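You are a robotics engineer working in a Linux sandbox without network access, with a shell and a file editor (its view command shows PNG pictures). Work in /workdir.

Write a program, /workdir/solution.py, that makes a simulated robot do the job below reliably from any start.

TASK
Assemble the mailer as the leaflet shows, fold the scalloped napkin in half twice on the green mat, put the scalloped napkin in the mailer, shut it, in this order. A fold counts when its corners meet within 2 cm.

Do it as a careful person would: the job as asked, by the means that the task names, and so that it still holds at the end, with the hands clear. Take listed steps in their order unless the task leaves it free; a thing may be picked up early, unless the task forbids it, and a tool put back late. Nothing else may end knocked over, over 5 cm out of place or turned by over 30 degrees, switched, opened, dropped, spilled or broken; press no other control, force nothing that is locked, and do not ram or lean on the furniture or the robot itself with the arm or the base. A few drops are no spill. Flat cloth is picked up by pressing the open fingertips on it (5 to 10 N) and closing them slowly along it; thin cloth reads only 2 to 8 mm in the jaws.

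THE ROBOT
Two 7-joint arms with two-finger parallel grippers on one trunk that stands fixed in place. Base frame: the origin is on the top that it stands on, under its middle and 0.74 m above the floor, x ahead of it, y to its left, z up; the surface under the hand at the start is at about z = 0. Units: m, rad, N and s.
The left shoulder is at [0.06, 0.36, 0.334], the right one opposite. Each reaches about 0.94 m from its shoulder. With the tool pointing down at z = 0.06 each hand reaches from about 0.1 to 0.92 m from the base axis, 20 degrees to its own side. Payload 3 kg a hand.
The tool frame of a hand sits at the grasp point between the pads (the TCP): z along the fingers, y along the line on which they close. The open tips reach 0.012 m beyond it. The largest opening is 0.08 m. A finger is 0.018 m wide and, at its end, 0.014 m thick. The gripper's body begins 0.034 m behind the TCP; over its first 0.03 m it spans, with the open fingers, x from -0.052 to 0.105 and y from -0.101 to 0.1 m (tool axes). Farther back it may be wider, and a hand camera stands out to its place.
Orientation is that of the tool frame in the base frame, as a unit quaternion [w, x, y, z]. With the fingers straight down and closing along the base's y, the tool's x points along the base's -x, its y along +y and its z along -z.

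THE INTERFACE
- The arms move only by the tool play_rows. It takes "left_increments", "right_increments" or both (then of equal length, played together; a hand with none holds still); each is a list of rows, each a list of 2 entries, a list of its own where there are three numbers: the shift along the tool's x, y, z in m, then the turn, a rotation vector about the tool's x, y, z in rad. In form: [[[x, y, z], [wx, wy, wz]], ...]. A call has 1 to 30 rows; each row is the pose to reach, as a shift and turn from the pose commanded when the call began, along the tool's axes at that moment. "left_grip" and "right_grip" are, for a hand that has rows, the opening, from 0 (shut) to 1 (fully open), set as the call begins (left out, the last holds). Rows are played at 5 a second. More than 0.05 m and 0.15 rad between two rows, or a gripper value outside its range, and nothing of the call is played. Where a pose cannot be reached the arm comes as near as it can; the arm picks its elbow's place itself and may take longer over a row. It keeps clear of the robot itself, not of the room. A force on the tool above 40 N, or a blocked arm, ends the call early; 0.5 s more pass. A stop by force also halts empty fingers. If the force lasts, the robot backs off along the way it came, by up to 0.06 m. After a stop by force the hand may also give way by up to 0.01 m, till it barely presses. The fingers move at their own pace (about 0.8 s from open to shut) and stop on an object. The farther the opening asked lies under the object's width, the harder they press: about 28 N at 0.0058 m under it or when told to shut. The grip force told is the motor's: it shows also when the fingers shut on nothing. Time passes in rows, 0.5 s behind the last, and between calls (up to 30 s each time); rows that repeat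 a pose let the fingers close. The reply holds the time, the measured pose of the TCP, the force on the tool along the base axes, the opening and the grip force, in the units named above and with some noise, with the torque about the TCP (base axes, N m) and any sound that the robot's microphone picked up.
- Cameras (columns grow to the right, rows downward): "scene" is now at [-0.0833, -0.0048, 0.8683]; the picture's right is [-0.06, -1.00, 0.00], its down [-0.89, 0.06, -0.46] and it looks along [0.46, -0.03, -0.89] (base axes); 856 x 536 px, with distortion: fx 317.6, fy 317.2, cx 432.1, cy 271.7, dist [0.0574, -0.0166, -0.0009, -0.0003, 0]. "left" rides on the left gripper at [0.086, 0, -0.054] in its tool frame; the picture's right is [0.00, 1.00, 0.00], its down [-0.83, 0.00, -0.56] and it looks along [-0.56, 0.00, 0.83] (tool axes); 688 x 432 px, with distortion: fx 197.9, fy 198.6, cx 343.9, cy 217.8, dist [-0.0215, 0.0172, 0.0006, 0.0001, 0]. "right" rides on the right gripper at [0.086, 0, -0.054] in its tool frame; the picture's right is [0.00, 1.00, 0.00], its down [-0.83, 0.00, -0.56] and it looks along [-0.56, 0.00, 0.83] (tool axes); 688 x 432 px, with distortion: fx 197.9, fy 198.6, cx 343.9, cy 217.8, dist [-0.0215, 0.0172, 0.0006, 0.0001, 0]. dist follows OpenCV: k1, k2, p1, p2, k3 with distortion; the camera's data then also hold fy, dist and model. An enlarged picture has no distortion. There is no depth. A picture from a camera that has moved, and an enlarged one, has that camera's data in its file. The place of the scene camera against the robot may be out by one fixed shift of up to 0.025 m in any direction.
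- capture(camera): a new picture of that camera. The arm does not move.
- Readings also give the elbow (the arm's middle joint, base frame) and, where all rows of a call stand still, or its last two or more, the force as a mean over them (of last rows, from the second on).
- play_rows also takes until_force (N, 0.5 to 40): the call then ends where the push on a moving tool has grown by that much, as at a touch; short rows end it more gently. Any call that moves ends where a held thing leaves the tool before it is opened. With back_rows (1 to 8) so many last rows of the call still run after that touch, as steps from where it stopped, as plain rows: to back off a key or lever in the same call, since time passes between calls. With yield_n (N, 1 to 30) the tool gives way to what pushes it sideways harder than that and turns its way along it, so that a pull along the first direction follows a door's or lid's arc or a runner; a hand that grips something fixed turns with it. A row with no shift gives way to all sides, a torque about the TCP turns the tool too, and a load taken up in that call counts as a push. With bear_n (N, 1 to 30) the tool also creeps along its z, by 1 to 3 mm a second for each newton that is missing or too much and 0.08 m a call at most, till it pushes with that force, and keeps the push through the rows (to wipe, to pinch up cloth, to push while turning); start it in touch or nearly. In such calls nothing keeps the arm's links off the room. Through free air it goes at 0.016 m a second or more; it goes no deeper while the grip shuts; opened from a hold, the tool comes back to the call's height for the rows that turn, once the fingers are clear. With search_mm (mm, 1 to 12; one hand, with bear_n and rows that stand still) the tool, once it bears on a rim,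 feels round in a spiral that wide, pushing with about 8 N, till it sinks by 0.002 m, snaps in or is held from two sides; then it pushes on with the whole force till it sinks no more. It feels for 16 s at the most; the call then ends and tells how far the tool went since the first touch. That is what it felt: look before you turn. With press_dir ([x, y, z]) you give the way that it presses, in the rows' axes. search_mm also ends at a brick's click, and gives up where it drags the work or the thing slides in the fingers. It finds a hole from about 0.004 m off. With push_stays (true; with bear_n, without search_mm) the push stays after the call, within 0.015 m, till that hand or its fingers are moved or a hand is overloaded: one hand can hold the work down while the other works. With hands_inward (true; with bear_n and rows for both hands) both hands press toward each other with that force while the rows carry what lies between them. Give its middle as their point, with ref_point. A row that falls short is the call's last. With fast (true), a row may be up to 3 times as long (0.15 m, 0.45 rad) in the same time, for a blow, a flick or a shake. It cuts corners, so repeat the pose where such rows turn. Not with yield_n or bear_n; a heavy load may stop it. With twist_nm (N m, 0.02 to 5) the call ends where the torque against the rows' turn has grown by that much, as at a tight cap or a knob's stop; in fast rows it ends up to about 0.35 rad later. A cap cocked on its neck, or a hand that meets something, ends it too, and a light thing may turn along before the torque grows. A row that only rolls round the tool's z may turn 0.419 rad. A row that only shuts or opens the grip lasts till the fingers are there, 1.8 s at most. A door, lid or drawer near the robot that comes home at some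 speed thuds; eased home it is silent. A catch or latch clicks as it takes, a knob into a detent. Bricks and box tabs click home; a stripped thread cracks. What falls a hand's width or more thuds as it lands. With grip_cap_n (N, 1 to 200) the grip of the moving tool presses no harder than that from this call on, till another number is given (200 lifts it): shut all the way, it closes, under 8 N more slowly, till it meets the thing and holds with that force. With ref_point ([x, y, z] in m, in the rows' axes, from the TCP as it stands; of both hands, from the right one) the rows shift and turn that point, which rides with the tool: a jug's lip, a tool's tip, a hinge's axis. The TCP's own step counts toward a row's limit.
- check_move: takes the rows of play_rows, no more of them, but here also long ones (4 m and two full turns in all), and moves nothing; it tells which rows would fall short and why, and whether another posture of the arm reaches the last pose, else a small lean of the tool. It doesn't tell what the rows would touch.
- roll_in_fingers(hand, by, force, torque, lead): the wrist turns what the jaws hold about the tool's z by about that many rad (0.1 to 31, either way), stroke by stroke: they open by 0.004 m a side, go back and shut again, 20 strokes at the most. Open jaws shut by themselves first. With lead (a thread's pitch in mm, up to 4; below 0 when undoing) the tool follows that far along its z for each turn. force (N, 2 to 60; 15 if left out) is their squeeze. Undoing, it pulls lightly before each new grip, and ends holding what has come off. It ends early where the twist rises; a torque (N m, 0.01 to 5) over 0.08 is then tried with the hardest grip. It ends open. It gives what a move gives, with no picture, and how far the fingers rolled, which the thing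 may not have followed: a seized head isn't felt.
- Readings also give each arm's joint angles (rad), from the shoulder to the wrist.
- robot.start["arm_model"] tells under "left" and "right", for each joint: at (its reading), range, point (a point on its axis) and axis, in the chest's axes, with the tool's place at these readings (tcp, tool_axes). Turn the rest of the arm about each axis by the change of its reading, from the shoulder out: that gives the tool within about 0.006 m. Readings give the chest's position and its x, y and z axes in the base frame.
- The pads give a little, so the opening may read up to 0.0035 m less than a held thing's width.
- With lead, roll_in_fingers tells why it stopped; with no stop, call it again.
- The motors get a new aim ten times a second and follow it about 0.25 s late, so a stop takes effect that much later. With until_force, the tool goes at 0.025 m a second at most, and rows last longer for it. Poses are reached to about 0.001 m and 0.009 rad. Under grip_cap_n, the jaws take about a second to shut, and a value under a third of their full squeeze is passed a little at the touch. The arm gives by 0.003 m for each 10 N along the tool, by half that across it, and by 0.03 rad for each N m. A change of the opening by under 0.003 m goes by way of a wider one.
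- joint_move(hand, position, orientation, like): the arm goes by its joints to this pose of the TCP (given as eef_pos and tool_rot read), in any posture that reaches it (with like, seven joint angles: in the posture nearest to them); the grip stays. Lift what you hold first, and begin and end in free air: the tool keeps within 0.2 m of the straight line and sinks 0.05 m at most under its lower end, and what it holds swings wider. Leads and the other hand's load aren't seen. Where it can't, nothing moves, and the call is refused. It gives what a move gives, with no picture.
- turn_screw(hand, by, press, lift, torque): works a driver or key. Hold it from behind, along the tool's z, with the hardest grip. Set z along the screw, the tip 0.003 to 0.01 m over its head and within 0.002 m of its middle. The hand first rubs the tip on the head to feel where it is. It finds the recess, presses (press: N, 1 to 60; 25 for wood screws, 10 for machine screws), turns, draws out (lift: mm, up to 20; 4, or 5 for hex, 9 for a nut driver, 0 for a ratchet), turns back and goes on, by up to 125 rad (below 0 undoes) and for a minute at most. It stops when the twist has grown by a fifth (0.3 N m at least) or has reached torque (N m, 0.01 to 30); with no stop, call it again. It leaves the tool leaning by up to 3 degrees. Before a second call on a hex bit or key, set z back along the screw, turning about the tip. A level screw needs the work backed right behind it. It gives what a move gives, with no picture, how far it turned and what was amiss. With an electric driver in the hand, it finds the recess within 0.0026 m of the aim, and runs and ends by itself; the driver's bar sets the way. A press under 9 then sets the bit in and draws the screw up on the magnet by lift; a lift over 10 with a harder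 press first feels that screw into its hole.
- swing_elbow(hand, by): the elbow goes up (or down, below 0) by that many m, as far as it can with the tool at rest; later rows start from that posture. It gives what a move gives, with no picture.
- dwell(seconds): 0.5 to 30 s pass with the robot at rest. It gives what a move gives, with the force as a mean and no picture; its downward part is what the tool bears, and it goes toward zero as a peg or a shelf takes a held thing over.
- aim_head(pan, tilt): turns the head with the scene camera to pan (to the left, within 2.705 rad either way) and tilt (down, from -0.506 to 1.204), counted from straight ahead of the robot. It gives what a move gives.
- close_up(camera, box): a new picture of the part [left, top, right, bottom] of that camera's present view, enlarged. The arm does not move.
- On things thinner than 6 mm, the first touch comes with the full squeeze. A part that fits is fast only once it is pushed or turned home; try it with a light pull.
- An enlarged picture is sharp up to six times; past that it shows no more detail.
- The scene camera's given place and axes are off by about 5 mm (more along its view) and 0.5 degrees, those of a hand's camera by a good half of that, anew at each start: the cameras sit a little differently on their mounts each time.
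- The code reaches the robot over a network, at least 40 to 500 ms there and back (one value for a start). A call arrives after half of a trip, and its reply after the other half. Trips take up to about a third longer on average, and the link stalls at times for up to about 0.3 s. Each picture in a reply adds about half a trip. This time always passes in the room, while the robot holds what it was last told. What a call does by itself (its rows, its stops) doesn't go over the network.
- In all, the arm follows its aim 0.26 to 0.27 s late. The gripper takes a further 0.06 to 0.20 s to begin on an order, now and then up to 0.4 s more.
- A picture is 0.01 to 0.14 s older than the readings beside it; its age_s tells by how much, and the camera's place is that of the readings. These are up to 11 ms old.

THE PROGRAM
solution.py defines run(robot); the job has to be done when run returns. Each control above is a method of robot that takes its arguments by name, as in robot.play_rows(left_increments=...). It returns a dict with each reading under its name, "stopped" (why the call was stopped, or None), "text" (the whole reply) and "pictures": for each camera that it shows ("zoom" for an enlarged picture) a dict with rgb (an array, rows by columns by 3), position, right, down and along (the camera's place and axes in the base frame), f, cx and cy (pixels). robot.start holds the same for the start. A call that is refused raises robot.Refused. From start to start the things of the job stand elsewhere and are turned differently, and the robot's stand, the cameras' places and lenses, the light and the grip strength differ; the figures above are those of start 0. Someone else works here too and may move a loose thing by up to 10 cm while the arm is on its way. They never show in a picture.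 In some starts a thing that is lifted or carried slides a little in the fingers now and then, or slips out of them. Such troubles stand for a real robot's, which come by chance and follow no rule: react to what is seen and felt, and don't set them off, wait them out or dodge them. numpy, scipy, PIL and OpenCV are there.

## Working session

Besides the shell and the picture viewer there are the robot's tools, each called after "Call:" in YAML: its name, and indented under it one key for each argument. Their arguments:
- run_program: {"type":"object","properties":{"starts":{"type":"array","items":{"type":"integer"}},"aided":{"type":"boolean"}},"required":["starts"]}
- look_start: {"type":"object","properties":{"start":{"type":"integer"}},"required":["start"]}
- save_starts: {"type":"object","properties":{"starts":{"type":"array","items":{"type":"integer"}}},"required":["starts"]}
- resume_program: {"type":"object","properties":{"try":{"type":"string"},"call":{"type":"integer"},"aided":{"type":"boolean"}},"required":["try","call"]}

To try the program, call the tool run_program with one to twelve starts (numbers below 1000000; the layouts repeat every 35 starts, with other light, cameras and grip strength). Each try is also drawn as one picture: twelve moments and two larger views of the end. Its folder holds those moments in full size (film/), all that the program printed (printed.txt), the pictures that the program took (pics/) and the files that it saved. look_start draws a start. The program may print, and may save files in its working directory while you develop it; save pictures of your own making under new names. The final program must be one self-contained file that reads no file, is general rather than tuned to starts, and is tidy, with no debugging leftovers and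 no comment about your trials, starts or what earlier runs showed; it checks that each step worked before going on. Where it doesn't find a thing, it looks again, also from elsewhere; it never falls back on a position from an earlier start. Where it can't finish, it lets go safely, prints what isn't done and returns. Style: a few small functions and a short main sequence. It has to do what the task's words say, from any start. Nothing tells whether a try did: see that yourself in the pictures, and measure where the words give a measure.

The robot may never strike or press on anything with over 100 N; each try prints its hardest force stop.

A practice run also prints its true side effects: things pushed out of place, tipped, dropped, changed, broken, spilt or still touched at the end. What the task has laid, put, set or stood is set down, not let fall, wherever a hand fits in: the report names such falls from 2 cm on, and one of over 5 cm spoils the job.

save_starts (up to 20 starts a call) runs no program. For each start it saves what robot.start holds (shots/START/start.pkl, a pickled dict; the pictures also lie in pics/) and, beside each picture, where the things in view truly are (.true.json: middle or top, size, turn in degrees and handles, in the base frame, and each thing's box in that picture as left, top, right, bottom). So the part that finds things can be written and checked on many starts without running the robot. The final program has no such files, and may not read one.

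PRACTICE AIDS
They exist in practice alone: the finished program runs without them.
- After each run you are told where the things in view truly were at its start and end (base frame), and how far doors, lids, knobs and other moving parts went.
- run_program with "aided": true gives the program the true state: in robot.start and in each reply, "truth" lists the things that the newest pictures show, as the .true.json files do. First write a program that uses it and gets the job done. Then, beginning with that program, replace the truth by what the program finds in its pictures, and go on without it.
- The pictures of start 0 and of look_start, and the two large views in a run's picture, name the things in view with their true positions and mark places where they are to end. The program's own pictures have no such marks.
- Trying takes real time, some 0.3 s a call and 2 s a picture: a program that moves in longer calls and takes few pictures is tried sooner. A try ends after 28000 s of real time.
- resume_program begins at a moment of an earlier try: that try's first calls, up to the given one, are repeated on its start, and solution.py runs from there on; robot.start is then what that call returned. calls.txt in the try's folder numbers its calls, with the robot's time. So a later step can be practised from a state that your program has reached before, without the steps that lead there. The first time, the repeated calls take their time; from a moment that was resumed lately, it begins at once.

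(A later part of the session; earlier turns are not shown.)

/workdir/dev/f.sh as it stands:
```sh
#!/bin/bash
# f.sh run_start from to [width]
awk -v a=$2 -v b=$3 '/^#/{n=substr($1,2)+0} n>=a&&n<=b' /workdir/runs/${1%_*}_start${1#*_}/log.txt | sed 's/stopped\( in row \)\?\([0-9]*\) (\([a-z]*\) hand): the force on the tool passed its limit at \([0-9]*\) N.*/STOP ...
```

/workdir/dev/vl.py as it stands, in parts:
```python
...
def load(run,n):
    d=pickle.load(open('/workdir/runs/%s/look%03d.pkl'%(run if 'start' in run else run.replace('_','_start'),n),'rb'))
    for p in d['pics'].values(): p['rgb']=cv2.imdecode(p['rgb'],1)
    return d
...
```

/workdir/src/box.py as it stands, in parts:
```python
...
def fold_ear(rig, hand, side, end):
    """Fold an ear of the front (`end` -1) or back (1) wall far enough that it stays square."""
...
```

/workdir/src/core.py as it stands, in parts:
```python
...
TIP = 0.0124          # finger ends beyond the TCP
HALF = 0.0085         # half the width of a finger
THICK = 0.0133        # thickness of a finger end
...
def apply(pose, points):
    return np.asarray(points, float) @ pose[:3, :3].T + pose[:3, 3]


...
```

```bash
cd /workdir; cat dev/mock.py dev/nv.py dev/ve.py dev/n17.py
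```

```text
"""Offline robot: follows rows by IK, reports reach and clearances. No contact physics."""
import pickle,json,sys,numpy as np
from scipy.spatial.transform import Rotation as Ro
def rot(a,t):
    K=np.array([[0,-a[2],a[1]],[a[2],0,-a[0]],[-a[1],a[0],0]]); return np.eye(3)+np.sin(t)*K+(1-np.cos(t))*K@K
class Arm:
    pull=0.003
    def __init__(s,m,chest):
        s.at=np.array(m['at']); s.rng=np.array(m['range']); s.pt=np.array(m['point'])+chest; s.ax=np.array(m['axis']); s.ax/=np.linalg.norm(s.ax,axis=1)[:,None]
        s.T0=np.eye(4); s.T0[:3,3]=np.array(m['tcp'])+chest; s.T0[:3,:3]=Ro.from_matrix(np.array(m['tool_axes']).T).as_matrix(); s.q=s.at.copy(); s.inw=-np.sign(s.pt[0][1])*np.sign(s.fk(np.array([0,0,0,1.5,0,1.5,0.]))[2][5][1])
    def fk(s,q):
        R=np.eye(3); t=np.zeros(3); P=[]; A=[]
        for i in range(7):
            P.append(R@s.pt[i]+t); A.append(R@s.ax[i]); r=rot(s.ax[i],q[i]-s.at[i]); t=t+R@(s.pt[i]-r@s.pt[i]); R=R@r
        T=np.eye(4); T[:3,:3]=R@s.T0[:3,:3]; T[:3,3]=R@s.T0[:3,3]+t
        return T,np.array(P),np.array(A)
    def ik(s,G,n=12):
        q=s.q.copy(); lo,hi=s.rng[:,0]+.02,s.rng[:,1]-.02
        for i in range(n):
            T,P,A=s.fk(q); e=np.r_[G[:3,3]-T[:3,3],0.3*Ro.from_matrix(G[:3,:3]@T[:3,:3].T).as_rotvec()]
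            if i>1 and np.linalg.norm(e)<2e-4: break
            J=np.vstack([np.cross(A,T[:3,3]-P).T,0.3*A.T])
            m=np.minimum(q-lo,hi-q); W=np.clip(m/0.3,0.02,1)
            Ji=(J*W).T@np.linalg.inv((J*W)@J.T+1e-4*np.eye(6))
            g=(np.maximum(0,0.5-(q-lo))-np.maximum(0,0.5-(hi-q)))*0.3; g[2]-=s.pull*q[2]
            q=np.clip(q+np.clip(Ji@e+(np.eye(7)-Ji@J)@g*(i<3),-.3,.3),lo,hi)
        s.q=q; T,P,A=s.fk(q)
        return np.linalg.norm(G[:3,3]-T[:3,3])+0.2*Ro.from_matrix(G[:3,:3]@T[:3,:3].T).magnitude()
    def balls(s):
        T,P,A=s.fk(s.q); z=T[:3,2]; p=T[:3,3]; B=[]
        def seg(a,b,r,n): B.extend([[*(a+(b-a)*t),r] for t in np.linspace(0,1,n)])
        seg(P[0]-[0,0,.22],P[0],.085,4); seg(P[1],P[2],.075,4); seg(P[3]-.055*A[3],P[3]+.055*A[3],.065,2); o=.075*s.inw*A[5]; seg(P[5]+o+.15*(P[3]-P[5])/.39,P[5]+o,.05,3); seg(P[3],P[4],.065,6); seg(P[5]-.03*A[5],P[5]+.03*A[5],.06,2); seg(p-.25*z,p-.12*z,.052,4)
        n=len(B)
        for y in(-.075,-.04,0,.04,.075):
            for x in(-.025,.01): B.append([*(T@[x,y,-.061,1])[:3],.027])
        B.append([*(T@[.085,0,-.068,1])[:3],.022])
        return np.array(B),n
NAMES=['base']*4+['upper']*4+['elbow']*2+['bulge']*3+['fore']*6+['j6']*2+['wrist']*4+['body']*10+['cam']
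class Mock:
    class Refused(Exception): pass
    def __init__(s,start,mat=None):
        st=pickle.load(open(f'/workdir/shots/{start}/start.pkl','rb'))
        s.T={t['name']:t for t in json.load(open(f'/workdir/shots/{start}/pics/000_scene.true.json'))['things']}
        s.mat=np.array(s.T['green mat']['top']); s.leaf=np.array(s.T['mailer leaflet']['centre'])
        s.arm={h:Arm(st['arm_model'][h],np.array([0,0,.334])) for h in('left','right')}
        s.cmd={h:a.T0.copy() for h,a in s.arm.items()}; s.w={h:.08 for h in s.arm}; s.t=0; s.worst={}; s.pair={}; s.calls=0; s.trace={}
        s.start=dict(st,**s.reply()); s.start['pictures']=st['pictures']; s.start['truth']=list(s.T.values()); s.extra=None
    def reply(s):
        r={'clock':s.t,'stopped':None,'text':'heard: click','pictures':{}}
        for h,T in s.cmd.items():
            q=Ro.from_matrix(T[:3,:3]).as_quat()
            r.update({h+'_eef_pos':T[:3,3].tolist(),h+'_tool_rot':[q[3],*q[:3]],h+'_ft_force':[0,0,0],h+'_torque':[0,0,0],h+'_gripper_width':s.w[h],h+'_joint angles':s.arm[h].q.tolist(),h+'_elbow':s.arm[h].fk(s.arm[h].q)[1][3].tolist()})
        return r
    def where(s):
        f=sys._getframe(2)
        while f.f_code.co_name in('play','move','go','set_grip','press','call','play_rows','free','swing_to'): f=f.f_back
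        return '%s:%d'%(f.f_code.co_name,f.f_lineno-f.f_code.co_firstlineno)
    def log(s,w,kind,v):
        if v<(-.01 if 'reach' in kind else -9 if 'joint' in kind else 0) and getattr(s,'said',0)!=(s.calls,kind):
            s.said=(s.calls,kind); f=sys._getframe(1); st=[]
            while f: st.append(f.f_code.co_name); f=f.f_back
            st=[n for n in st[::-1] if n not in('<module>','g','run','call','play','move','go','play_rows','check','<lambda>','achieve','counted','joint_move','assemble')]
            h='right' if kind[0]=='r' else 'left'; s.trace.setdefault((s.calls,kind),'!%d %s %s %.3f %s q%s'%(s.calls,'>'.join(st),kind,v,s.cmd[h][:3,3].round(2),s.arm[h].q.round(1)))
        if v<s.worst.get((w,kind),9): s.worst[w,kind]=v
    def play_rows(s,**k):
        w=s.where(); base={h:s.cmd[h].copy() for h in s.arm}; n=max(len(k.get(h+'_increments',[])) for h in s.arm); s.calls+=1
        assert 1<=n<=30
        for i in range(n):
            for h in s.arm:
                rows=k.get(h+'_increments')
                if not rows: continue
                assert len(rows)==n
                D=np.eye(4); D[:3,3]=rows[i][0]; D[:3,:3]=Ro.from_rotvec(rows[i][1]).as_matrix(); G=base[h]@D
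                d=np.linalg.inv(s.cmd[h])@G; assert np.linalg.norm(d[:3,3])<=.0501 and Ro.from_matrix(d[:3,:3]).magnitude()<=.1501,(w,d)
                s.cmd[h]=G; a=s.arm[h]; s.log(w,h[0]+' reach',-a.ik(G))
                m=np.minimum(a.q-a.rng[:,0],a.rng[:,1]-a.q); s.log(w,h[0]+' joint%d'%(m.argmin()+1),m.min())
            s.check(w,[h for h in s.arm if k.get(h+'_increments')])
        for h in s.arm:
            if h+'_grip' in k: s.w[h]=max(k[h+'_grip']*.08,.002)
        s.maxbear=max(getattr(s,"maxbear",0),n*("bear_n" in k)); s.t+=n*.2+.9; return s.reply()
    def check(s,w,hands):
        B={h:a.balls() for h,a in s.arm.items()}
        for h,(b,nb) in B.items():
            if h not in hands: continue
            c=b[8:]
            s.log(w,h[0]+' backwall',(s.mat[0]+.38-c[:,0]-c[:,3]).min()); s.log(w,h[0]+' rightwall',(b[:,1]-b[:,3]-s.mat[1]+.83).min()); s.log(w,h[0]+' table',(c[:,2]-c[:,3]).min()+.02)
            dx=np.maximum(0,(s.leaf[0]-.097+.4*c[:,2]-c[:,0])*.93); dy=np.maximum(0,abs(c[:,1]-s.leaf[1])-.215); dz=np.maximum(0,c[:,2]-.265)
            s.log(w,h[0]+' leaflet',(np.sqrt(dx*dx+dy*dy+dz*dz)-c[:,3]).min())
            s.log(w,h[0]+' pole',(np.hypot(c[:,0]+.05,c[:,1])-c[:,3]-.03).min())
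            c=b[19:]; o=b[:5]; s.log(w,h[0]+' self',(np.linalg.norm(c[:,None,:3]-o[None,:,:3],axis=2)-c[:,None,3]-o[None,:,3]).min())
            if s.extra is not None: s.extra(s,w,h,b[8:])
        a,b=B['left'][0],B['right'][0]; D=np.linalg.norm(a[:,None,:3]-b[None,:,:3],axis=2)-a[:,None,3]-b[None,:,3]; i,j=np.unravel_index(D.argmin(),D.shape)
        if D.min()<s.worst.get((w,'arms'),9): s.pair[w]=NAMES[i]+'/'+NAMES[j]
        s.log(w,'arms',D.min())
    def joint_move(s,hand,position,orientation,like):
        a=s.arm[hand]; q0=a.q.copy(); w=s.where(); s.calls+=1
        for t in np.linspace(0,1,15): a.q=q0+t*(np.array(like)-q0); s.check(w,[hand])
        T=np.eye(4); T[:3,3]=position; T[:3,:3]=Ro.from_quat(np.roll(orientation,-1)).as_matrix(); s.cmd[hand]=T; a.ik(T); s.t+=1+abs(a.q-q0).max()/.7; return s.reply()
    def dwell(s,seconds): s.t+=seconds+.4; return s.reply()
    def swing_elbow(s,**k): return s.reply()
    def aim_head(s,**k): return s.reply()
    def capture(s,camera): s.t+=.6; return dict(s.reply(),pictures={camera:s.start['pictures'][camera]})
    def close_up(s,camera,box): s.t+=.6; return dict(s.reply(),pictures={'zoom':s.start['pictures'][camera]})
    def problems(s):
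        lim=lambda k:-.002 if 'reach' in k else .05 if 'joint' in k else .02
        return [(w,k+(' '+s.pair[w] if k=='arms' else ''),round(v,3)) for (w,k),v in s.worst.items() if v<lim(k)]
# nv.py RUN starts -> top views of the saved napkin looks with true corners
import sys,glob,pickle,os
exec(''.join(open('/workdir/src/%s.py'%n).read() for n in('core','card','plan','box','napkin','see')))
run=sys.argv[1]; pick=eval('np.s_[%s]'%sys.argv[2]); cols=int(sys.argv[3]); half=float(sys.argv[4]); ims=[]
for s in sys.argv[5:]:
    for f in np.atleast_1d(np.array(sorted(glob.glob(f'/workdir/runs/{run}_start{s}/nap*.pkl')))[pick]):
        d=pickle.load(open(f,'rb')); cam,p,now=d['shots'][-1]; p=dict(p); p['rgb']=cv2.imdecode(p['rgb'],1)
        class R: pass
        r=R(); r.skew=d['skew']; r.now=now; r.arms={h:Arm(d['arm'],h) for h in HANDS}
        v=View(r,cam,p); C=np.array(d['T']['scalloped napkin']['own_corners']); m=C.mean(0)[:2]
        if np.ptp(C[:,1])<.1: m=m+(-.05,.05)
        elif np.ptp(C[:,0])<.1: m=m+(-.05,0)
        st=half/190; cells,*ch=from_above(v,[v.rgb[...,i] for i in(2,1,0)],m,half,.005,st)
        i=np.stack(ch,-1)[::-1,::-1]; i=np.uint8(np.clip(255*(i/np.percentile(i,99))**1.2,0,255)).copy()
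        for k,c in enumerate(C):
            u=(190-(c[1]-m[1])/st,190-(c[0]-m[0])/st); cv2.circle(i,tuple(np.int32(u).tolist()),3,[(0,0,255),(255,0,0),(255,255,0),(0,255,255)][k],-1)
        cv2.putText(i,s+' '+os.path.basename(f)[3:-4],(5,20),0,.6,(0,255,255),1); ims.append(i[:380,:380])
while len(ims)%cols: ims.append(0*ims[0])
cv2.imwrite('/tmp/a.png',np.concatenate([np.concatenate(ims[k:k+cols],1) for k in range(0,len(ims),cols)],0))
"""vision evaluation on saved looks: ve.py run...  [-v] [-d n,n] [-move|-fail|-early]"""
import sys,time; sys.path.insert(0,'/workdir/dev')
from vl import *
g=sources(); globals().update(g); np.set_printoptions(precision=1,suppress=True,linewidth=200)
def short(k): return k[0].upper() if isinstance(k,str) else 'rl'[k[1]<0]+k[0][0]
args=sys.argv[1:]; show=[int(x) for x in args[args.index('-d')+1].split(',')] if '-d' in args else []; ims=[]; rnd=np.random.default_rng(1)
for run in [a for a in args if '_' in a]:
    rig=None; E=[]; T=0; N=len(glob.glob('/workdir/runs/%s/look*.pkl'%run.replace('_','_start'))); last=None
    for n in range(1,N+1):
        d=load(run,n); rig=rig_for(g,d,rig); t=time.time(); views=[View(rig,c,p) for c,p in d['pics'].items()]
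        box,fo=d['truth']; rig.box,rig.folds=d['guess'][0],dict(d['guess'][1]); rig.seen=last or dict(rig.folds); last={**rig.folds,**fo}
        rig.clicked={k for k in(1,-1) if last[('inner',k)]>95}; rig.folds.update({(a,k):v for k in rig.clicked for a,v in(('outer',89.5),('top',79),('inner',100))})
        if (run,n)==('062_24',28): rig.folds.update({'front':52,('outer',-1):50,('top',-1):45})
        if n>6 and '-move' in args and not d['holder']: rig.box=shift(*rnd.uniform(-.07,.07,2))@rig.box@spin(UP,rnd.uniform(-15,15))
        if n>6 and '-fail' in args and n<N:
            nx=load(run,n+1)['guess'][1]; rig.seen=dict(rig.folds); rig.folds.update({k:v for k,v in nx.items() if abs(v-last[k])>15 and k[0] not in('outer','top','inner')})
        if n>6 and '-early' in args: rig.folds.update({k:v for k,v in rig.seen.items() if not locked(rig,k)})
        if n==1:
            b=search_place(views[:1],box,rig.folds,.04,4); rig.skew[0,:3]=(box-b)[:3,3]@views[0].pose[:3,:3]
        ch=[k for k in NAMES[1:] if abs(rig.folds[k]-rig.seen[k])>8 and not locked(rig,k)]
        s=sight(rig,views,ch); T+=time.time()-t
        if s.share>.8: rig.skew,rig.sure=s.skew,s.sure
        e=np.linalg.inv(box)@s.box; bad={short(k):(round(v),round(s.folds[k]),int(s.found[k]),int(s.missed[k])) for k,v in fo.items() if abs(s.folds[k]-v)>(8 if k[0] not in('top','inner') else 30) or k in ch and (s.found[k]<5 or s.found[k]<s.missed[k])}
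        E.append((*e[:2,3]*1000,heading(e[:,0])))
        if '-v' in args or n>5 and(bad or np.hypot(*E[-1][:2])>3 or abs(E[-1][2])>1 or s.share<.72 or s.doubt>.0015):
            print(n,d['where'][:5],d['step'][:10],e[:2,3]*1000,'%.1f'%E[-1][2],'doubt %.1f share %.2f'%(1000*s.doubt,s.share),str(bad).replace(' ','').replace("'",''))
        if n in show: rig.skew,k=s.skew,rig.skew; ims+=[(draw(g,v,s.box,s.folds),n) for v in views]; rig.skew=k
    E=np.array(E[5:]); print('==',run,'rms',np.sqrt((E**2).mean(0)),'%.2fs/look'%(T/n))
if ims: sheet(ims,3,520,380)
def rel(r,tag,pic=None):
    if MOCK: return
    if pic: r.snap(pic)
    t=r.T['scalloped napkin']
    if t['n']<r.n: r.snap(); t=r.T['scalloped napkin']
    C=1000*np.array(t['own_corners']); f=lambda v:str(np.round(v).astype(int).tolist()).replace(' ','')
    if tag=='0': r.C0=C[1:3].mean(0)*(1,1,0)
    print(tag+f(C-r.C0)+'%.0f'%np.linalg.norm(C[:,None]-C,axis=2).max(),end='\n' if tag in'0RE' else ' ')
def fold_over(rig, hand, napkin):
    edge = napkin.edge(1, INSET); rel(rig,'0')
    span = gap(edge, napkin.edge(-1, INSET))[0]
    reach = scoop(rig, hand, edge, 2, 0.046, (0.00205, 0.005)); rel(rig,'G',hand)
    end = span - reach + 0.001
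    def at(along, z, lean=0, inset=INSET):
        return edge @ tool((INSET - inset + 0.004 * (along - reach) / (end - reach), -along, z + THICK * sin(lean)), 180, lean, 270)
    path=((0, .009, 0), (.06, .025, 0), (.25, .048, 6), (.5, .056, 16), (.75, .044, 26), (.92, .02, 30), (1, .002, 30))
    if rig.v%2: path=((0, .009, 0), (.03, .028, 0), (.16, .055, 4), (.5, .07, 14), (.8, .053, 24), (.95, .025, 30), (1, .002, 30))
    rig.go(hand, *[at(reach + t * (end - reach), CLOTH * (1 + t) + z, lean) for t, z, lean in path], speed=0.08, rest=1); rel(rig,'L',hand)
    rig.go(hand, at(end + 0.008, 0.012, 20), at(end + 0.016, 0.012, 5), grip=0.04, rest=3, speed=0.03, rate=0.4)
    rig.go(hand, shift(z=0.035) @ rig.aim[hand], speed=0.06); rel(rig,'R',hand)
    if rig.v//2==0:
        stroke = [at(span - short, z, 0, 0.012) for short, z in ((.055, .035), (.055, .0095), (.03, .0085), (.004, .008), (.004, .0045), (.004, .03))]
        rig.go(hand, stroke[0], grip=0); rig.go(hand, *stroke[1:-1], speed=0.04, rest=4); rig.go(hand, stroke[-1], speed=0.05)
    else:
        for inset in ((.015,),(.05,.015))[rig.v//2-1]:
            def pin(w,z): return edge @ tool((INSET-inset,-(span-.05),z),180,2.5,90,(0,-w/2,0))
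            rig.go(hand,pin(0,.035),grip=0); rig.go(hand,pin(0,.009),speed=.05); rig.go(hand,pin(0,.004),speed=.02,rest=1)
            for w in np.arange(.012,.061,.012): rig.go(hand,pin(w,.004),grip=w,rest=1)
            rig.go(hand,pin(.06,.035),speed=.05)
    rel(rig,'E',hand)
def transfer(r,kind):
    n=look_at_napkin(r,'right'); print('T%d'%kind,end=' '); rel(r,'0')
    length=pick_napkin(r,n); way=vec(0,-1,0)
    spot=shift(*r.mat+(.02,.03))@tool((0,0,.016),180,nod=8)
    r.go('right',shift(*length*way+.165*UP)@spot@spin(UP,-40),speed=.2,rest=1); r.go('right',shift(*length*way+.165*UP)@spot,speed=.2,rest=1)
    if kind==0:
        r.go('right',shift(*length*way+(length+.015)*UP)@spot,speed=.06,rest=2); lay(r,{'right':spot},way,length,.022,.02)
    else:
        wide=length+.032
        r.go('right',shift(*wide*way+(length+.035)*UP)@spot,speed=.08,rest=2)
        r.go('right',*[shift(*wide*a*way+((length+.032)*b+.003)*UP)@spot for a,b in((.8,.88),(.5,.62),(.2,.28),(.06,.05),(0,0))],speed=.06,rest=1)
        r.go('right',shift(*.003*UP-.01*way)@r.aim['right'],grip=.02,rest=3); r.go('right',shift(z=.05)@r.aim['right'],speed=.06)
    rel(r,'R','right')
KEY={133:0,114:1,70:2,181:3,87:4,216:5,137:0,179:1,204:2,84:3,118:4,273:5}
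@guarded
def run(r):
    r.setup(); yaw=r.T['mailer']['yaw']%360; r.v=KEY[min(KEY,key=lambda k:abs(k-yaw))]; print('v',r.v)
    fold_napkin(r); rest(r,['left'])
    for i in range(2): transfer(r,(r.v+i)%2)
    r.call('aim_head',pan=0,tilt=-.5); r.snap()
```

```bash
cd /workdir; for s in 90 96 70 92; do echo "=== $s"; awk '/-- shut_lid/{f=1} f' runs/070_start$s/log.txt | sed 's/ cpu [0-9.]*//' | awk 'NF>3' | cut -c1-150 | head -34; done
```

```text
=== 90
-- shut_lid(66, 52) at call 734
#735 1164s lower_lid:11  L[0,0,0] w0.1 
#736 1166s lower_lid:11  R[0,0,0] w0.1 
#738 1169s lower_lid:11  R[0,0,0] w0.1 
#739 1172s both:1  M=(371,-260,2,280,0) rw=91 lw=91 L[-3,9,2] w0.1 R[1,-9,-1] w0.1 
#740 1176s both:1  M=(373,-258,5,279,2) L[-1,8,0] w0.1 R[1,-8,1] w0.1 left hand out of reach, approached as far as the arm can: row 20 (row 20: joint 
#741 1182s lower_lid:15  M=(374,-257,5,279,2) L[-2,8,0] w0.1 R[1,-8,1] w0.1 
#742 1183s both:1  M=(373,-258,4,279,2) L[-1,9,0] w0.1 R[1,-8,-1] w0.1 left hand out of reach, approached as far as the arm can: row 1 (row 1: joint 5
#743 1185s both:1  M=(374,-260,2,279,0) rw=88 lw=88 
#744 1188s both:1  L=73 
   look 49 pics 3 err 0.8,-0.7,0.1 share 0.96 doubt 0.6 moved 3 {lw:(88,111)}  
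#748 1191s tuck_in:9  R[0,1,0] w40.0 
#749 1194s tuck_in:9  B=88 
#750 1195s tuck_in:9  R[0,0,0] w40.0 
#752 1198s tuck_in:11  L[-1,0,0] w40.0 
#753 1201s tuck_in:11  gap21
#754 1202s tuck_in:11  L[0,0,-1] w40.0 gap20
#756 1206s tuck_in:14  M=(379,-260,2,279,0) T=70 L[-6,-1,3] w40.9 R[6,0,-1] w39.6 
#757 1209s tuck_in:15  M=(380,-260,2,280,0) L=86 T=59 L[-8,-1,5] w40.9 R[8,2,-1] w39.6 
#758 1211s tuck_in:21  M=(376,-259,2,279,0) T=55 
#759 1213s tuck_in:22  L=88 T=43 L[0,-1,3] w39.8 
#760 1214s tuck_in:23  M=(377,-259,2,279,0) T=33 L[-3,2,7] w39.8 
#761 1216s tuck_in:23  M=(377,-260,2,279,0) L=91 T=10 L[-3,2,10] w39.7 
#762 1220s tuck_in:24  T=6 L[-3,0,10] w39.7 
#763 1221s let_up:1  T=16 R[-2,0,0] w40.1 
#764 1222s let_up:2  T=23 
   look 50 pics 3 err -0.2,-1.0,0.1 share 0.81 doubt 1.1 moved 3   
   look 51 pics 3 err 0.7,-0.4,0.5 share 0.94 doubt 0.6 moved 1   
=== 96
-- shut_lid(66, 52) at call 630
#631 977s lower_lid:11  L[0,-1,0] w0.0 
#632 979s lower_lid:11  R[0,0,1] w0.0 
#634 982s lower_lid:11  R[0,0,0] w0.0 
#635 985s both:1  M=(338,-188,3,279,1) rw=87 lw=88 L[-2,9,2] w0.0 R[2,-11,4] w0.0 
#636 989s both:1  M=(341,-187,4,278,1) L[-1,8,-1] w0.0 R[1,-6,2] w0.0 left hand out of reach, approached as far as the arm can: row 20 (row 20: joint 
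#637 995s lower_lid:15  M=(340,-187,4,279,1) L[0,6,0] w0.0 R[1,-6,2] w0.0 
#638 996s both:1  M=(340,-187,3,279,1) L[-1,5,0] w0.0 R[0,-6,1] w0.0 left hand out of reach, approached as far as the arm can: row 1 (row 1: joint 5 a
#639 998s both:1  M=(341,-189,2,279,0) 
#640 1000s both:1  L=71 
   look 50 pics 3 err 0.4,0.4,-0.3 share 0.98 doubt 0.6 moved 2 {lw:(87,108)}  
#644 1002s tuck_in:9  R[1,0,0] w40.0 
#645 1005s tuck_in:9  B=89 
#646 1006s tuck_in:9  R[-1,-1,0] w40.0 
#648 1009s tuck_in:11  L[0,0,0] w40.1 
#649 1012s tuck_in:11  gap19
#650 1013s tuck_in:11  L[0,1,-1] w40.1 gap19
#652 1017s tuck_in:14  M=(343,-189,2,279,0) L=76 L[-4,-1,2] w40.8 R[3,0,0] w40.0 
#653 1020s tuck_in:15  M=(344,-189,2,279,0) L=88 T=43 L[-4,-1,4] w40.4 R[5,2,-1] w39.9 
#654 1022s tuck_in:21  M=(342,-189,2,279,0) L=86 
#655 1024s tuck_in:22  L=88 
#656 1025s tuck_in:23  M=(341,-189,2,279,0) T=36 L[0,-1,6] w39.9 
#657 1026s tuck_in:23  M=(342,-189,2,279,0) L=90 T=9 L[-4,2,10] w39.5 
#658 1031s tuck_in:24  T=6 L[-3,3,10] w39.4 
#659 1032s let_up:1  T=18 L[0,0,2] w39.9 
#660 1033s let_up:2  T=23 
   look 51 pics 3 err -1.0,-0.7,-0.0 share 0.71 doubt 0.9 moved 1   
   look 52 pics 3 err 0.3,0.1,-0.3 share 0.97 doubt 0.6 moved 1   
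=== 70
-- shut_lid(68, 45) at call 570
#571 936s lower_lid:11  L[0,0,1] w0.0 
#572 938s lower_lid:11  R[0,1,-1] w0.0 
#574 941s lower_lid:11  R[1,0,1] w0.0 
#575 944s both:1  M=(404,-302,2,280,0) rw=94 lw=92 L[-1,8,2] w0.0 R[2,-8,0] w0.0 
#576 949s both:1  M=(403,-302,2,279,0) L[-1,5,1] w0.0 R[1,-6,-1] w0.0 
#577 954s lower_lid:15  M=(403,-302,2,280,0) rw=92 L[-2,5,1] w0.0 R[1,-6,-1] w0.0 
#578 956s both:1  M=(402,-301,2,279,0) L=62 L[0,5,-1] w0.0 R[0,-5,1] w0.0 
#579 957s both:1  M=(402,-300,2,280,0) rw=87 lw=87 
   look 42 pics 3 err 0.9,-2.3,-0.2 share 0.95 doubt 0.6 moved 1   
#584 962s tuck_in:9  R[0,-1,0] w39.9 
#585 965s tuck_in:9  B=88 
#586 966s tuck_in:9  R[-1,1,-1] w39.9 
#588 969s tuck_in:11  L[0,-1,0] w39.9 
#589 972s tuck_in:11  gap17
#590 973s tuck_in:11  L[0,0,0] w39.9 gap19
#591 975s tuck_in:12  M=(401,-301,2,280,0) L=70 R[0,1,-1] w39.9 
#592 977s tuck_in:14  M=(404,-300,2,280,0) T=94 L[-4,-1,2] w40.6 R[3,0,0] w39.9 
#593 980s tuck_in:15  L=82 L[-3,-1,1] w40.7 R[3,0,0] w40.2 
#594 982s tuck_in:21  M=(401,-300,2,280,0) T=90 
#595 984s tuck_in:22  M=(403,-300,2,280,0) L=88 
#596 985s tuck_in:23  L=90 T=88 L[-1,-1,1] w39.8 
#597 986s tuck_in:23  M=(403,-301,2,280,0) L=92 T=86 rw=89 L[0,0,3] w40.0 
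#598 991s tuck_in:24  L[0,-1,2] w39.9 
   look 43 pics 3 err 0.2,-0.8,-0.2 share 0.77 doubt 0.9 moved 3   
#605 998s stand_clear:11  li=98 lw=89 
   look 44 pics 3 err -0.0,-0.5,0.1 share 0.95 doubt 0.5 moved 1   
=== 92
-- shut_lid(68, 45) at call 600
#601 960s lower_lid:11  L[0,0,1] w0.3 
#602 962s lower_lid:11  R[0,0,0] w0.0 
#605 967s lower_lid:11  R[0,0,-1] w0.0 
     route spare right 0.009 lower_lid [ 0.484 -0.13   0.186]
#606 970s both:1  M=(369,-8,3,280,1) rw=90 lw=92 L[-2,7,1] w0.3 R[2,-9,3] w0.0 
#607 975s both:1  M=(370,-9,2,280,0) rw=94 lw=98 L[-2,7,0] w0.3 R[1,-7,1] w0.0 
#608 980s lower_lid:15  L[-2,7,0] w0.3 R[1,-6,2] w0.0 
#609 982s both:1  M=(369,-7,3,280,1) L=61 L[-3,6,0] w0.3 R[1,-7,0] w0.0 
#610 983s both:1  M=(369,-9,2,280,0) rw=87 lw=87 
   look 44 pics 3 err -0.3,-1.9,0.3 share 0.95 doubt 0.6 moved 0   
#615 988s tuck_in:9  R[0,0,0] w40.0 
#616 992s tuck_in:9  B=89 
#617 993s tuck_in:9  R[0,0,0] w40.0 
#619 995s tuck_in:11  L[0,0,0] w40.0 
#620 997s tuck_in:11  gap20
#621 998s tuck_in:11  L[0,0,1] w40.0 gap20
#622 1001s tuck_in:12  M=(367,-10,2,280,0) L=69 
#623 1003s tuck_in:14  M=(373,-8,2,280,0) T=91 L[-6,-2,2] w41.0 R[4,1,-1] w40.0 
#624 1006s tuck_in:15  L=82 L[-5,0,1] w40.6 R[5,2,0] w40.0 
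#625 1008s tuck_in:21  M=(370,-8,2,280,0) 
#626 1010s tuck_in:22  M=(370,-9,2,280,0) L=87 L[-1,0,2] w40.1 
#627 1010s tuck_in:23  T=89 L[1,0,2] w39.8 
#628 1012s tuck_in:23  L=92 T=87 rw=89 L[-1,0,2] w39.9 
#629 1016s tuck_in:24  L[-1,0,2] w39.9 
#631 1018s let_up:2  lw=89 
   look 45 pics 3 err 0.1,0.1,0.3 share 0.93 doubt 0.7 moved 3 {T:(87,110)}  
   look 46 pics 3 err -0.4,-0.8,0.4 share 0.93 doubt 0.6 moved 0   
```

```bash
cd /workdir; for s in 70 71 72 74 76 78 84 90 92 96 99 103; do echo "=== $s"; grep -h "look.*{" runs/070_start$s/log.txt | sed 's/ cpu [0-9.]*//; s/ doubt.*moved [0-9]*//; s/   look//; s/ err [^ ]*//; s/}.*/}/' | cut -c1-100 | tr '\n' ';'; echo; done
```

```text
=== 70
 21 pics 3 share 0.83 {lf:(1,68)}; 36 pics 3 share 0.84 {lw:(59,47)}; 37 pics 3 share 0.90 {lw:(58,49)};
=== 71
 42 pics 3 share 0.89 {T:(87,102)}; 43 pics 3 share 0.94 {T:(87,102)};
=== 72
 15 pics 3 share 0.82 {F:(82,93)}; 22 pics 3 share 0.88 {lf:(0,47)};
=== 74

=== 76

=== 78
 20 pics 3 share 0.87 {lf:(0,65)}; 34 pics 3 share 0.82 {rw:(59,48)}; 40 pics 3 share 0.95 {lw:(87,63)}; 41 pics 3 share 0.82 {T:(87,111)};
=== 84
 16 pics 3 share 0.87 {lf:(1,23)}; 22 pics 3 share 0.78 {lt:(82,15),li:(97,53)}; 23 pics 3 share 0.78 {lt:(80,43),li:(99,53)}; 24 pics 3 share 0.81 {lt:(78,5),li:(101,53)};
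=== 90
 30 pics 3 share 0.74 {lo:(51,74),lt:(55,0),lw:(0,21)}; 42 pics 3 share 0.93 {rw:(59,49)}; 45 pics 3 share 0.93 {rw:(59,35)}; 49 pics 3 share 0.96 {lw:(88,111)};
=== 92
 45 pics 3 share 0.93 {T:(87,110)};
=== 96
 50 pics 3 share 0.98 {lw:(87,108)};
=== 99

=== 103
 14 pics 9 share 0.48 {lf:(0,23)}; 15 pics 9 share 0.57 {rf:(0,14),lf:(0,17)}; 28 pics 3 share 0.91 {lf:(1,44)};
```

```bash
cd /workdir; ls runs/070_start90 | grep -v pkl; grep -n "^7[34][0-9]" runs/070_start90/calls.txt | sed -n 9,16p | cut -c1-400; grep -h "out of reach" runs/0[67]*/log.txt | sed 's/.*\(left\|right\) hand out/\1 out/' | cut -c1-140 | sed 's/[0-9]\+/N/g' | sort | uniq -c | sort -rn | head; grep -c "out of reach" runs/070*/log.txt; grep -rh "out of reach" runs/0[0-6]*/printed.txt | cut -c1-420 | head -3
```

```text
calls.txt
film
film.png
log.txt
pics
printed.txt
solution.py
738:738 1185.3 s play_rows
739:739 1187.6 s play_rows
740:740 1187.7 s close_up
741:741 1187.9 s capture
742:742 1188.2 s capture
743:743 1191.2 s play_rows
744:744 1193.6 s joint_move
745:745 1194.8 s play_rows
     28 left out of reach, approached as far as the arm can: row N
     14 right out of reach, approached as far as the arm can: row N
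     12 right out of reach, approached as far as the arm can: row N (row N: the arm would meet the robot's body; short by N.N m and N.N rad)
      3 left out of reach, approached as far as the arm can: row N (row N: the arm would meet the other arm; short by N.N m and N.N rad)
      3 left out of reach, approached as far as the arm can: row N (row N: the arm is stretched; short by N.N m and N.N rad)
      3 left out of reach, approached as far as the arm can: row N (row N: joint N at its end (N is at the shoulder); short by N.N m and N.N rad
      2 right out of reach, approached as far as the arm can: row N (row N: joint N, N at its end (N is at the shoulder); short by N.N m and N.N r
      2 left out of reach, approached as far as the arm can: row N (row N: the arm would meet the robot's body; short by N.N m and N.N rad)
      2 left out of reach, approached as far as the arm can: row N (row N: joint N at its end (N is at the shoulder); short by N.N m and N.N r
      1 right out of reach, approached as far as the arm can: row N | the right forearm leant on something, up to N N | stopped (left hand): the
runs/070_start103/log.txt:3
runs/070_start70/log.txt:3
runs/070_start71/log.txt:2
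runs/070_start72/log.txt:0
runs/070_start74/log.txt:0
runs/070_start76/log.txt:0
runs/070_start78/log.txt:0
runs/070_start84/log.txt:0
runs/070_start90/log.txt:16
runs/070_start92/log.txt:0
runs/070_start96/log.txt:14
runs/070_start99/log.txt:2
     !! left hand out of reach, approached as far as the arm can: row 19 (row 19: joint 5 at its end (1 is at the shoulder); short by 0.006 m and 0.035 rad)
     !! left hand out of reach, approached as far as the arm can: row 6 (row 6: joint 5 at its end (1 is at the shoulder); short by 0.005 m and 0.035 rad)
     !! left hand out of reach, approached as far as the arm can: row 20 (row 20: joint 5 at its end (1 is at the shoulder); short by 0.006 m and 0.035 rad)
```

```bash
cd /workdir; for s in 70 71 72 74 76 78 84 90 92 96 99 103; do echo "=== $s"; grep -h "out of reach\|stopped\|refused" runs/070_start$s/log.txt | sed 's/stopped\( in row \)\?\([0-9]*\) (\([a-z]*\) hand): the force on the tool passed its limit at \([0-9]*\) N.*/STOP r\2 \3 \4N/; s/, approached as far as the arm can//; s/[LR]\[[-0-9,]*\] w[0-9.]*//g; s/M=([^)]*)//' | grep -v "gather\|touch" | tr -s ' ' | cut -c1-110 | head -8; done
```

```text
=== 70
#60 81s walk_edge_up:17 gap14 | the left forearm leant on something, up to 18 N | stopped in row 6 (left hand)
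#111 166s raise_back_wall:7 F=32 B=53 left hand out of reach: row 20 (row 20: the arm is stretched; short by 0
#113 171s raise_back_wall:9 left hand out of reach: row 1 (row 1: the arm is stretched; short by 0.015 m and 0
=== 71
#214 350s fold_ear:19 STOP r5 left 40N
#217 352s fold_ear:20 STOP r3 left 40N
=== 72
#40 61s carry_blank:17 STOP r7 right 40N
#260 454s fold_ear:19 STOP r5 left 40N
=== 74
#298 498s close_side:29 lf=93 lb=89 lo=72 lt=79 li=32 gap13 | STOP r3 left 46N
#299 500s close_side:29 lf=90 lb=87 lo=69 li=34 gap13 | STOP r5 left 40N
#335 552s close_side:29 lt=77 li=31 gap14 | STOP r4 left 47N
#337 555s close_side:29 lo=71 lt=78 li=33 gap16 | STOP r3 left 49N
=== 76
#61 105s walk_edge_up:17 gap13 | the left forearm leant on something, up to 22 N | stopped in row 7 (left hand
#62 106s walk_edge_up:17 gap12 | the left forearm leant on something, up to 16 N | STOP r3 right 40N
#64 109s back_off:4 gap13 | the right forearm leant on something, up to 15 N | stopped in row 3 (right hand): 
#107 184s walk_edge_up:17 gap11 | the left forearm leant on something, up to 31 N | stopped in row 9 (left han
#109 187s walk_edge_up:17 gap11 | the left forearm leant on something, up to 28 N | stopped in row 3 (left han
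#111 190s back_off:4 gap10 | the right forearm leant on something, up to 10 N | stopped in row 3 (left hand): 
=== 78
#239 416s fold_ear:19 STOP r5 left 40N
#265 467s close_side:27 B=84 lf=97 lb=99 lo=90 lt=82 li=9 STOP r6 left 47N
=== 84
#39 56s carry_blank:17 STOP r9 left 40N
=== 90
#48 63s approach:11 gap16 | left hand out of reach: row 14 (row 14: the arm would meet the other arm; short by
#49 64s approach:11 gap15 | left hand out of reach: row 1 (row 1: the arm would meet the other arm; short by 0
#53 66s carry_blank:8 gap15 | left hand out of reach: row 1 (row 1: the arm would meet the other arm; short by
#57 72s carry_blank:9 gap13 | left hand out of reach: row 7 (row 7: the arm would meet the robot's body; short
#58 73s carry_blank:12 gap15 | left hand out of reach: row 1 (row 1: the arm would meet the robot's body; shor
#65 89s carry_blank:17 STOP r18 left 40N
#322 522s close_side:30 lf=102 lb=103 lo=91 lt=79 li=4 gap24 | STOP r1 left 43N
#327 529s close_side:29 lf=92 lt=94 li=8 gap15 | STOP r3 left 47N
=== 92
#237 389s fold_ear:19 STOP r5 left 40N
#240 392s fold_ear:20 STOP r3 left 43N
#242 394s fold_ear:20 STOP r4 left 40N
#265 423s fold_ear:19 STOP r2 left 40N
#268 426s fold_ear:20 STOP r2 left 40N
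#270 428s fold_ear:20 lb=4 STOP r4 left 40N
#317 503s close_side:27 B=84 lf=95 lb=101 lo=90 lt=82 li=9 STOP r6 left 45N
=== 96
#39 48s carry_blank:17 STOP r10 right 40N
#71 82s carry_blank:8 right hand out of reach: row 1 (row 1: the arm would meet the robot's body; short by 0.0
#72 83s carry_blank:9 right hand out of reach: row 1 (row 1: the arm would meet the robot's body; short by 0.0
#73 84s carry_blank:12 right hand out of reach: row 1 (row 1: the arm would meet the robot's body; short by 0.
#74 84s carry_blank:14 right hand out of reach: row 1 (row 1: the arm would meet the robot's body; short by 0.
#76 85s back_off:3 right hand out of reach: row 2 (row 2: the arm would meet the robot's body; short by 0.003 
#77 86s back_off:4 right hand out of reach: row 1 (row 1: the arm would meet the robot's body; short by 0.006 
#85 91s carry_blank:8 STOP r5 left 40N
=== 99
#255 453s close_side:30 lf=106 lb=103 lo=91 lt=82 li=5 gap22 | STOP r1 left 40N
#518 928s release:2 right hand out of reach: row 3 (row 3: joint 6, 7 at its end (1 is at the shoulder); short
#519 930s stand_clear:11 F=90 STOP r right 54N
#521 934s back_off:4 right hand out of reach: row 4 (row 4: joint 6, 7 at its end (1 is at the shoulder); shor
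=== 103
#41 55s carry_blank:17 STOP r16 left 40N
#43 58s carry_blank:17 STOP r7 left 40N
#119 174s raise_front_wall:4 F=10 left hand out of reach: row 2 (row 2: joint 6 at its end (1 is at the should
#120 174s raise_front_wall:5 B=5 left hand out of reach: row 1 (row 1: joint 6 at its end (1 is at the shoulde
#628 1177s lower_lid:11 right hand out of reach: row 2 (row 2: the arm would meet the robot's body; short by 0
```

```bash
cd /workdir; grep -E "^#5(0[5-9]|1[0-9]|2[0-4]) |^==" runs/070_start99/log.txt | tail -22 | cut -c1-260; cat runs/070_start99/printed.txt | cut -c1-600; grep -B1 -A3 "^#519" runs/070_start99/log.txt | grep -v "^#"
```

```text
== fold_wing ('right', 1, 38) [0.04] None []
== fold_wing ('right', -1, 45) [-0.087  0.04   0.041] ('left', -1) [(0.31, -0.32, 150)]
== fold_wing ('right', -1, 45) [0.04] None []
== fold_tuck ('right', -1, 15, 180) [0.019 0.04  0.065] ('left', 1) [(0.34, -0.32, 150)]
== fold_tuck ('right', -1, 15, 180) [0.04] None []
== clear 0.078 [-0.049  0.04   0.03 ] ('left', 1) [(0.52, -0.41, 230)]
== clear 0.078 [0.039] None []
== shut_lid (68, 45) [-0.197  0.024  0.034] ('right', 1) [(0.37, -0.38, 280)]
#505 905s approach:11  
#506 907s approach:11  
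#509 910s take_front_wall:7  L[1,-1,-1] w13.4 R[0,1,-1] w29.8 
#510 911s take_front_wall:8  
#511 913s take_front_wall:14  R[0,1,0] w2.8 
#512 918s slide_box:1  M=(370,-249,2,280,0) 
== shut_lid (66, 52) [0.022] None []
#516 923s let_go:3  
#517 925s release:1  R[0,0,0] w29.7 
#518 928s release:2  right hand out of reach, approached as far as the arm can: row 3 (row 3: joint 6, 7 at its end (1 is at the shoulder); short by 0.005 m and 0.0 rad)
#519 930s stand_clear:11  M=(372,-250,2,280,0) F=90 R[-1,-1,3] w29.8 stopped (right hand): the force on the tool passed its limit at 54 N (the readings are from after the stop); the commanded pose is now the measured on
#520 932s back_off:3  M=(370,-251,2,279,0) L[0,0,0] w39.6 R[1,1,0] w40.6 
#521 934s back_off:4  right hand out of reach, approached as far as the arm can: row 4 (row 4: joint 6, 7 at its end (1 is at the shoulder); short by 0.009 m and 0.0 rad)
== shut_lid (66, 52) [0.021] None []
mat err [1. 1.] leaflet [2. 2.] skew [ 9.284 11.115  7.25 ] 31s
raise_front_[52] raise_back_w[90] crease_back_[133] fold_ears[175] fold_ears[217] close_side[242] close_side[288] fold_wing[326] fold_wing[356] fold_tuck[379] 

#408 size[250,247] spread[2,2] yaw2 true[[-243,245],[-247,1],[0,-4],[3,242]] span348 rw1.6 lw1.7 
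#444 size[120,250] spread[2,5] yaw1 true[[1,249],[-1,5],[1,-1],[0,245]] span249 r!w2.7 
#473 size[126,140] spread[13,8] yaw-7 true[[-5,14],[-3,11],[-1,4],[-2,14]] span10 
#475 size[126,140] spread[13,8] yaw-7 true[[-5,14],[-3,11],[-1,4],[-2,14]] span10 rw3.7 #504 packed [[181,-474,10],[165,-473,4],[162,-481,5],[175,-475,8]] span 21
shut the lid: a move was stopped: stopped (right hand): the force on the tool passed its limit at 54 N (the readings are from after the stop); the commanded pose is now the measured one
shut_lid[531]  1034s
stops #255 close_side:30 #461 gather:11 #519 stand_clear:11
   look 38 pics 3 err -0.0,0.9,0.2 share 0.95 doubt 0.6 moved 1 cpu 0.1   
```

```bash
cd /workdir; dev/f.sh 070_92 228 275 150; echo; dev/f.sh 070_71 210 220 150;  dev/f.sh 070_72 257 263 150; dev/f.sh 070_78 236 242 150
```

```text
#228 367s hold_front_wall:2  M=(465,-97,3,309,1) 
#229 369s fold_ear:19  M=(464,-98,3,309,1) L[0,0,-1] w0.0 
#231 373s fold_ear:19  M=(464,-97,3,309,1) L[-1,0,0] w0.0 R[0,1,1] w2.8 
#232 378s fold_ear:20  M=(465,-98,3,309,1) lf=158 L[1,1,0] w0.0 gap15
#233 381s fold_ear:21  M=(464,-98,3,309,1) R[1,-1,1] w2.8 gap15
#234 384s fold_ear:22  M=(464,-97,3,309,1) lf=91 
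#237 389s fold_ear:19  M=(465,-98,3,309,1) L[0,-1,1] w6.6 STOP r5 left 40N
#238 390s fold_ear:19  M=(464,-98,3,309,1) F=84 L[-8,7,20] w0.0 
#239 391s fold_ear:19  L[-8,8,21] w0.0 
#240 392s fold_ear:20  M=(464,-99,3,309,1) L[0,-1,1] w0.0 STOP r3 left 43N
#241 393s fold_ear:20  M=(464,-98,3,309,1) L[-12,7,18] w0.5 R[1,-1,1] w2.8 
#242 394s fold_ear:20  L[-2,0,2] w0.1 STOP r4 left 40N
#243 396s back_off:3  M=(478,-105,2,319,0) F=50 L[0,0,-1] w40.2 R[0,0,0] w39.7 
#244 398s back_off:4  M=(480,-106,2,318,0) L[0,2,-1] w40.2 
   look 22 pics 3 err -0.1,-0.5,0.2 share 0.97 doubt 0.5 moved 18   
== fold_ears ('left', -1) [0.04] None []
   look 23 pics 3 err 0.1,-0.4,0.4 share 0.93 doubt 0.5 moved 1   
-- fold_ears('left', -1) at call 254
#255 408s take_front_wall:7  R[0,0,-1] w79.7 
#257 410s take_front_wall:10  R[0,0,1] w59.8 
#258 412s take_front_wall:11  M=(483,-101,2,319,0) R[-1,-1,-1] w29.7 
#259 414s take_front_wall:12  M=(480,-106,5,319,2) F=82 R[0,1,0] w2.5 
#260 414s take_front_wall:13  M=(480,-105,4,318,1) 
#261 416s take_front_wall:14  R[0,0,1] w2.5 
#262 417s hold_front_wall:2  M=(480,-105,2,318,0) F=84 
#263 419s fold_ear:19  M=(481,-105,2,318,0) L[0,0,0] w0.0 
#265 423s fold_ear:19  L[-1,1,-1] w0.0 STOP r2 left 40N
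#266 424s fold_ear:19  M=(480,-107,2,318,0) L[-3,5,13] w0.0 
#267 425s fold_ear:19  L[-2,5,12] w0.0 
#268 426s fold_ear:20  L[-1,0,2] w0.0 STOP r2 left 40N
#269 427s fold_ear:20  M=(482,-107,2,317,0) L[-10,6,12] w0.0 R[2,-1,0] w2.5 
#270 428s fold_ear:20  M=(486,-109,2,315,0) lb=4 L[0,1,2] w0.0 STOP r4 left 40N
#271 430s back_off:3  M=(491,-108,2,316,0) F=52 lb=1 L[2,3,3] w39.6 R[-1,0,0] w39.6 
#272 432s back_off:4  F=50 
   look 24 pics 3 err 0.3,0.1,0.2 share 0.97 doubt 0.5 moved 11   
== fold_ears ('left', -1) [0.04] None []

#210 341s fold_ear:21  L[0,2,0] w0.1 gap23
#211 344s fold_ear:22  lf=92 R[-1,0,1] w2.9 
#213 348s fold_ear:19  M=(430,-352,2,300,0) 
#214 350s fold_ear:19  L[2,1,3] w0.1 STOP r5 left 40N
#215 350s fold_ear:19  M=(430,-352,2,300,1) L[-1,6,12] w0.1 R[-1,0,1] w2.9 
#216 351s fold_ear:19  L[-2,6,12] w0.1 
#217 352s fold_ear:20  M=(430,-353,3,300,1) L[0,1,2] w0.1 STOP r3 left 40N
#218 353s fold_ear:20  M=(431,-353,2,300,0) L[-2,5,9] w0.1 R[0,-2,0] w2.8 
#219 358s fold_ear:20  M=(432,-353,2,299,0) lb=162 
#257 449s fold_ear:22  lf=90 
#260 454s fold_ear:19  L[2,0,1] w0.0 STOP r5 left 40N
#261 456s fold_ear:19  M=(463,-318,2,280,0) L[-4,6,7] w0.5 
#262 457s fold_ear:19  L[-3,5,8] w0.5 
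#263 462s fold_ear:20  M=(464,-319,2,279,0) lb=160 
#237 413s fold_ear:19  L[0,0,0] w0.0 
#239 416s fold_ear:19  L[-1,-1,4] w0.0 STOP r5 left 40N
#240 417s fold_ear:19  M=(432,-180,2,299,0) L[-3,2,6] w0.1 
#241 418s fold_ear:19  L[-3,1,6] w0.2 
#242 423s fold_ear:20  M=(433,-181,2,298,0) B=64 lb=159 
```

```bash
cd /workdir; cat > /tmp/q.py <<'E'
import pickle,glob,re
exec(''.join(open('/workdir/src/%s.py'%n).read() for n in('core','card','plan','box','napkin','see')))
np.set_printoptions(precision=1,suppress=True)
for s in (70,71,72,74,78,84,90,92,96,99,103):
    fs=sorted(glob.glob(f'runs/070_start{s}/look*.pkl'))
    for f in fs:
        d=pickle.load(open(f,'rb'))
        if d['step']=='fold_ears' and d['where']=='achieve':
            fo=d['seen']
            out=[]
            for side in (1,-1):
              if d['guess'][1]['back ear',side]==90 and fo['back ear',side]<80 or (s==92 and side==-1):
                class R(Rehearsal):
                    def move(self,paths,**k):
                        for h,p in paths.items(): self.all+=list(p); self.aim[h]=p[-1]
                class G: folds=fo; packed=False
                r=R(G); r.all=[]; fold_ear(r,'left',side,1)
                z=[min(apply(p,[(x,y,TIP) for x in(-HALF,HALF) for y in(-THICK,THICK)])[:,2]) for p in r.all]
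                print(s,f[-7:-4],side,'B seen %.0f true %.0f ear %.0f'%(fo['back'],d['truth'][1].get('back',-1),fo['back ear',side]),1000*np.array(z[:10]))
E
python3 /tmp/q.py
```

```text
70 020 1 B seen 66 true -1 ear 0 [-0.6  3.9  8.2 12.7 17.2 21.6 25.6 29.3 32.4 34.8]
70 023 -1 B seen 64 true -1 ear 0 [-2.1  2.8  7.3 12.2 17.  21.7 26.  29.9 33.2 35.9]
71 018 1 B seen 74 true 65 ear 0 [ 5.1  8.3 11.3 14.4 17.5 20.5 23.4 25.9 28.  29.8]
71 021 -1 B seen 65 true -1 ear -1 [-1.8  3.   7.3 12.  16.6 21.2 25.4 29.2 32.4 35. ]
72 021 1 B seen 69 true 64 ear -0 [ 1.2  5.3  9.1 13.2 17.2 21.1 24.8 28.  30.8 33. ]
72 024 -1 B seen 64 true -1 ear -1 [-2.5  2.4  7.  11.8 16.6 21.3 25.7 29.6 33.  35.6]
74 020 1 B seen 67 true 66 ear 0 [ 0.1  4.5  8.6 12.9 17.2 21.4 25.3 28.8 31.7 34.1]
74 023 -1 B seen 66 true -1 ear -0 [-1.3  3.4  7.7 12.3 16.9 21.4 25.6 29.3 32.5 35. ]
78 019 1 B seen 68 true 66 ear -0 [ 0.7  4.9  8.8 13.  17.1 21.1 24.9 28.3 31.1 33.4]
78 022 -1 B seen 65 true -1 ear -1 [-1.9  3.   7.3 12.  16.7 21.3 25.5 29.3 32.6 35.2]
84 017 1 B seen 71 true 65 ear 0 [ 2.8  6.6 10.1 13.7 17.4 20.9 24.2 27.2 29.7 31.7]
84 020 -1 B seen 67 true -1 ear -1 [-0.5  4.   8.1 12.5 16.9 21.1 25.  28.6 31.6 34.1]
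90 025 1 B seen 71 true 66 ear 0 [ 3.   6.7 10.2 13.8 17.5 21.  24.3 27.2 29.7 31.7]
90 028 -1 B seen 66 true -1 ear -0 [-0.9  3.7  8.  12.5 17.  21.4 25.5 29.2 32.3 34.8]
92 019 1 B seen 68 true 64 ear -1 [ 0.6  4.9  8.8 12.9 17.1 21.1 24.8 28.2 31.  33.3]
92 019 -1 B seen 68 true 64 ear -0 [ 0.8  5.   8.9 13.  17.2 21.2 24.9 28.2 31.1 33.4]
92 022 -1 B seen 64 true -1 ear -0 [-2.4  2.5  7.1 12.  16.8 21.5 25.9 29.9 33.3 35.9]
92 024 -1 B seen 63 true -1 ear -0 [-3.2  1.9  6.7 11.7 16.7 21.5 26.1 30.2 33.6 36.4]
92 026 -1 B seen 66 true -1 ear 1 [-0.2  4.2  8.4 12.9 17.3 21.6 25.6 29.2 32.2 34.6]
96 028 1 B seen 74 true 67 ear 0 [ 5.7  8.8 11.6 14.6 17.5 20.4 23.1 25.5 27.5 29.2]
96 031 -1 B seen 71 true -1 ear -1 [ 2.6  6.4  9.8 13.5 17.1 20.6 23.9 26.9 29.4 31.5]
99 019 1 B seen 70 true 65 ear -0 [ 2.5  6.4  9.9 13.6 17.3 20.9 24.2 27.2 29.8 31.9]
99 022 -1 B seen 65 true -1 ear -1 [-1.7  3.1  7.5 12.1 16.8 21.3 25.5 29.3 32.5 35.1]
103 027 1 B seen 69 true 65 ear -0 [ 1.5  5.6  9.3 13.3 17.2 21.  24.6 27.8 30.5 32.7]
103 030 -1 B seen 66 true -1 ear -1 [-1.   3.6  7.8 12.3 16.8 21.1 25.2 28.9 32.  34.5]
```

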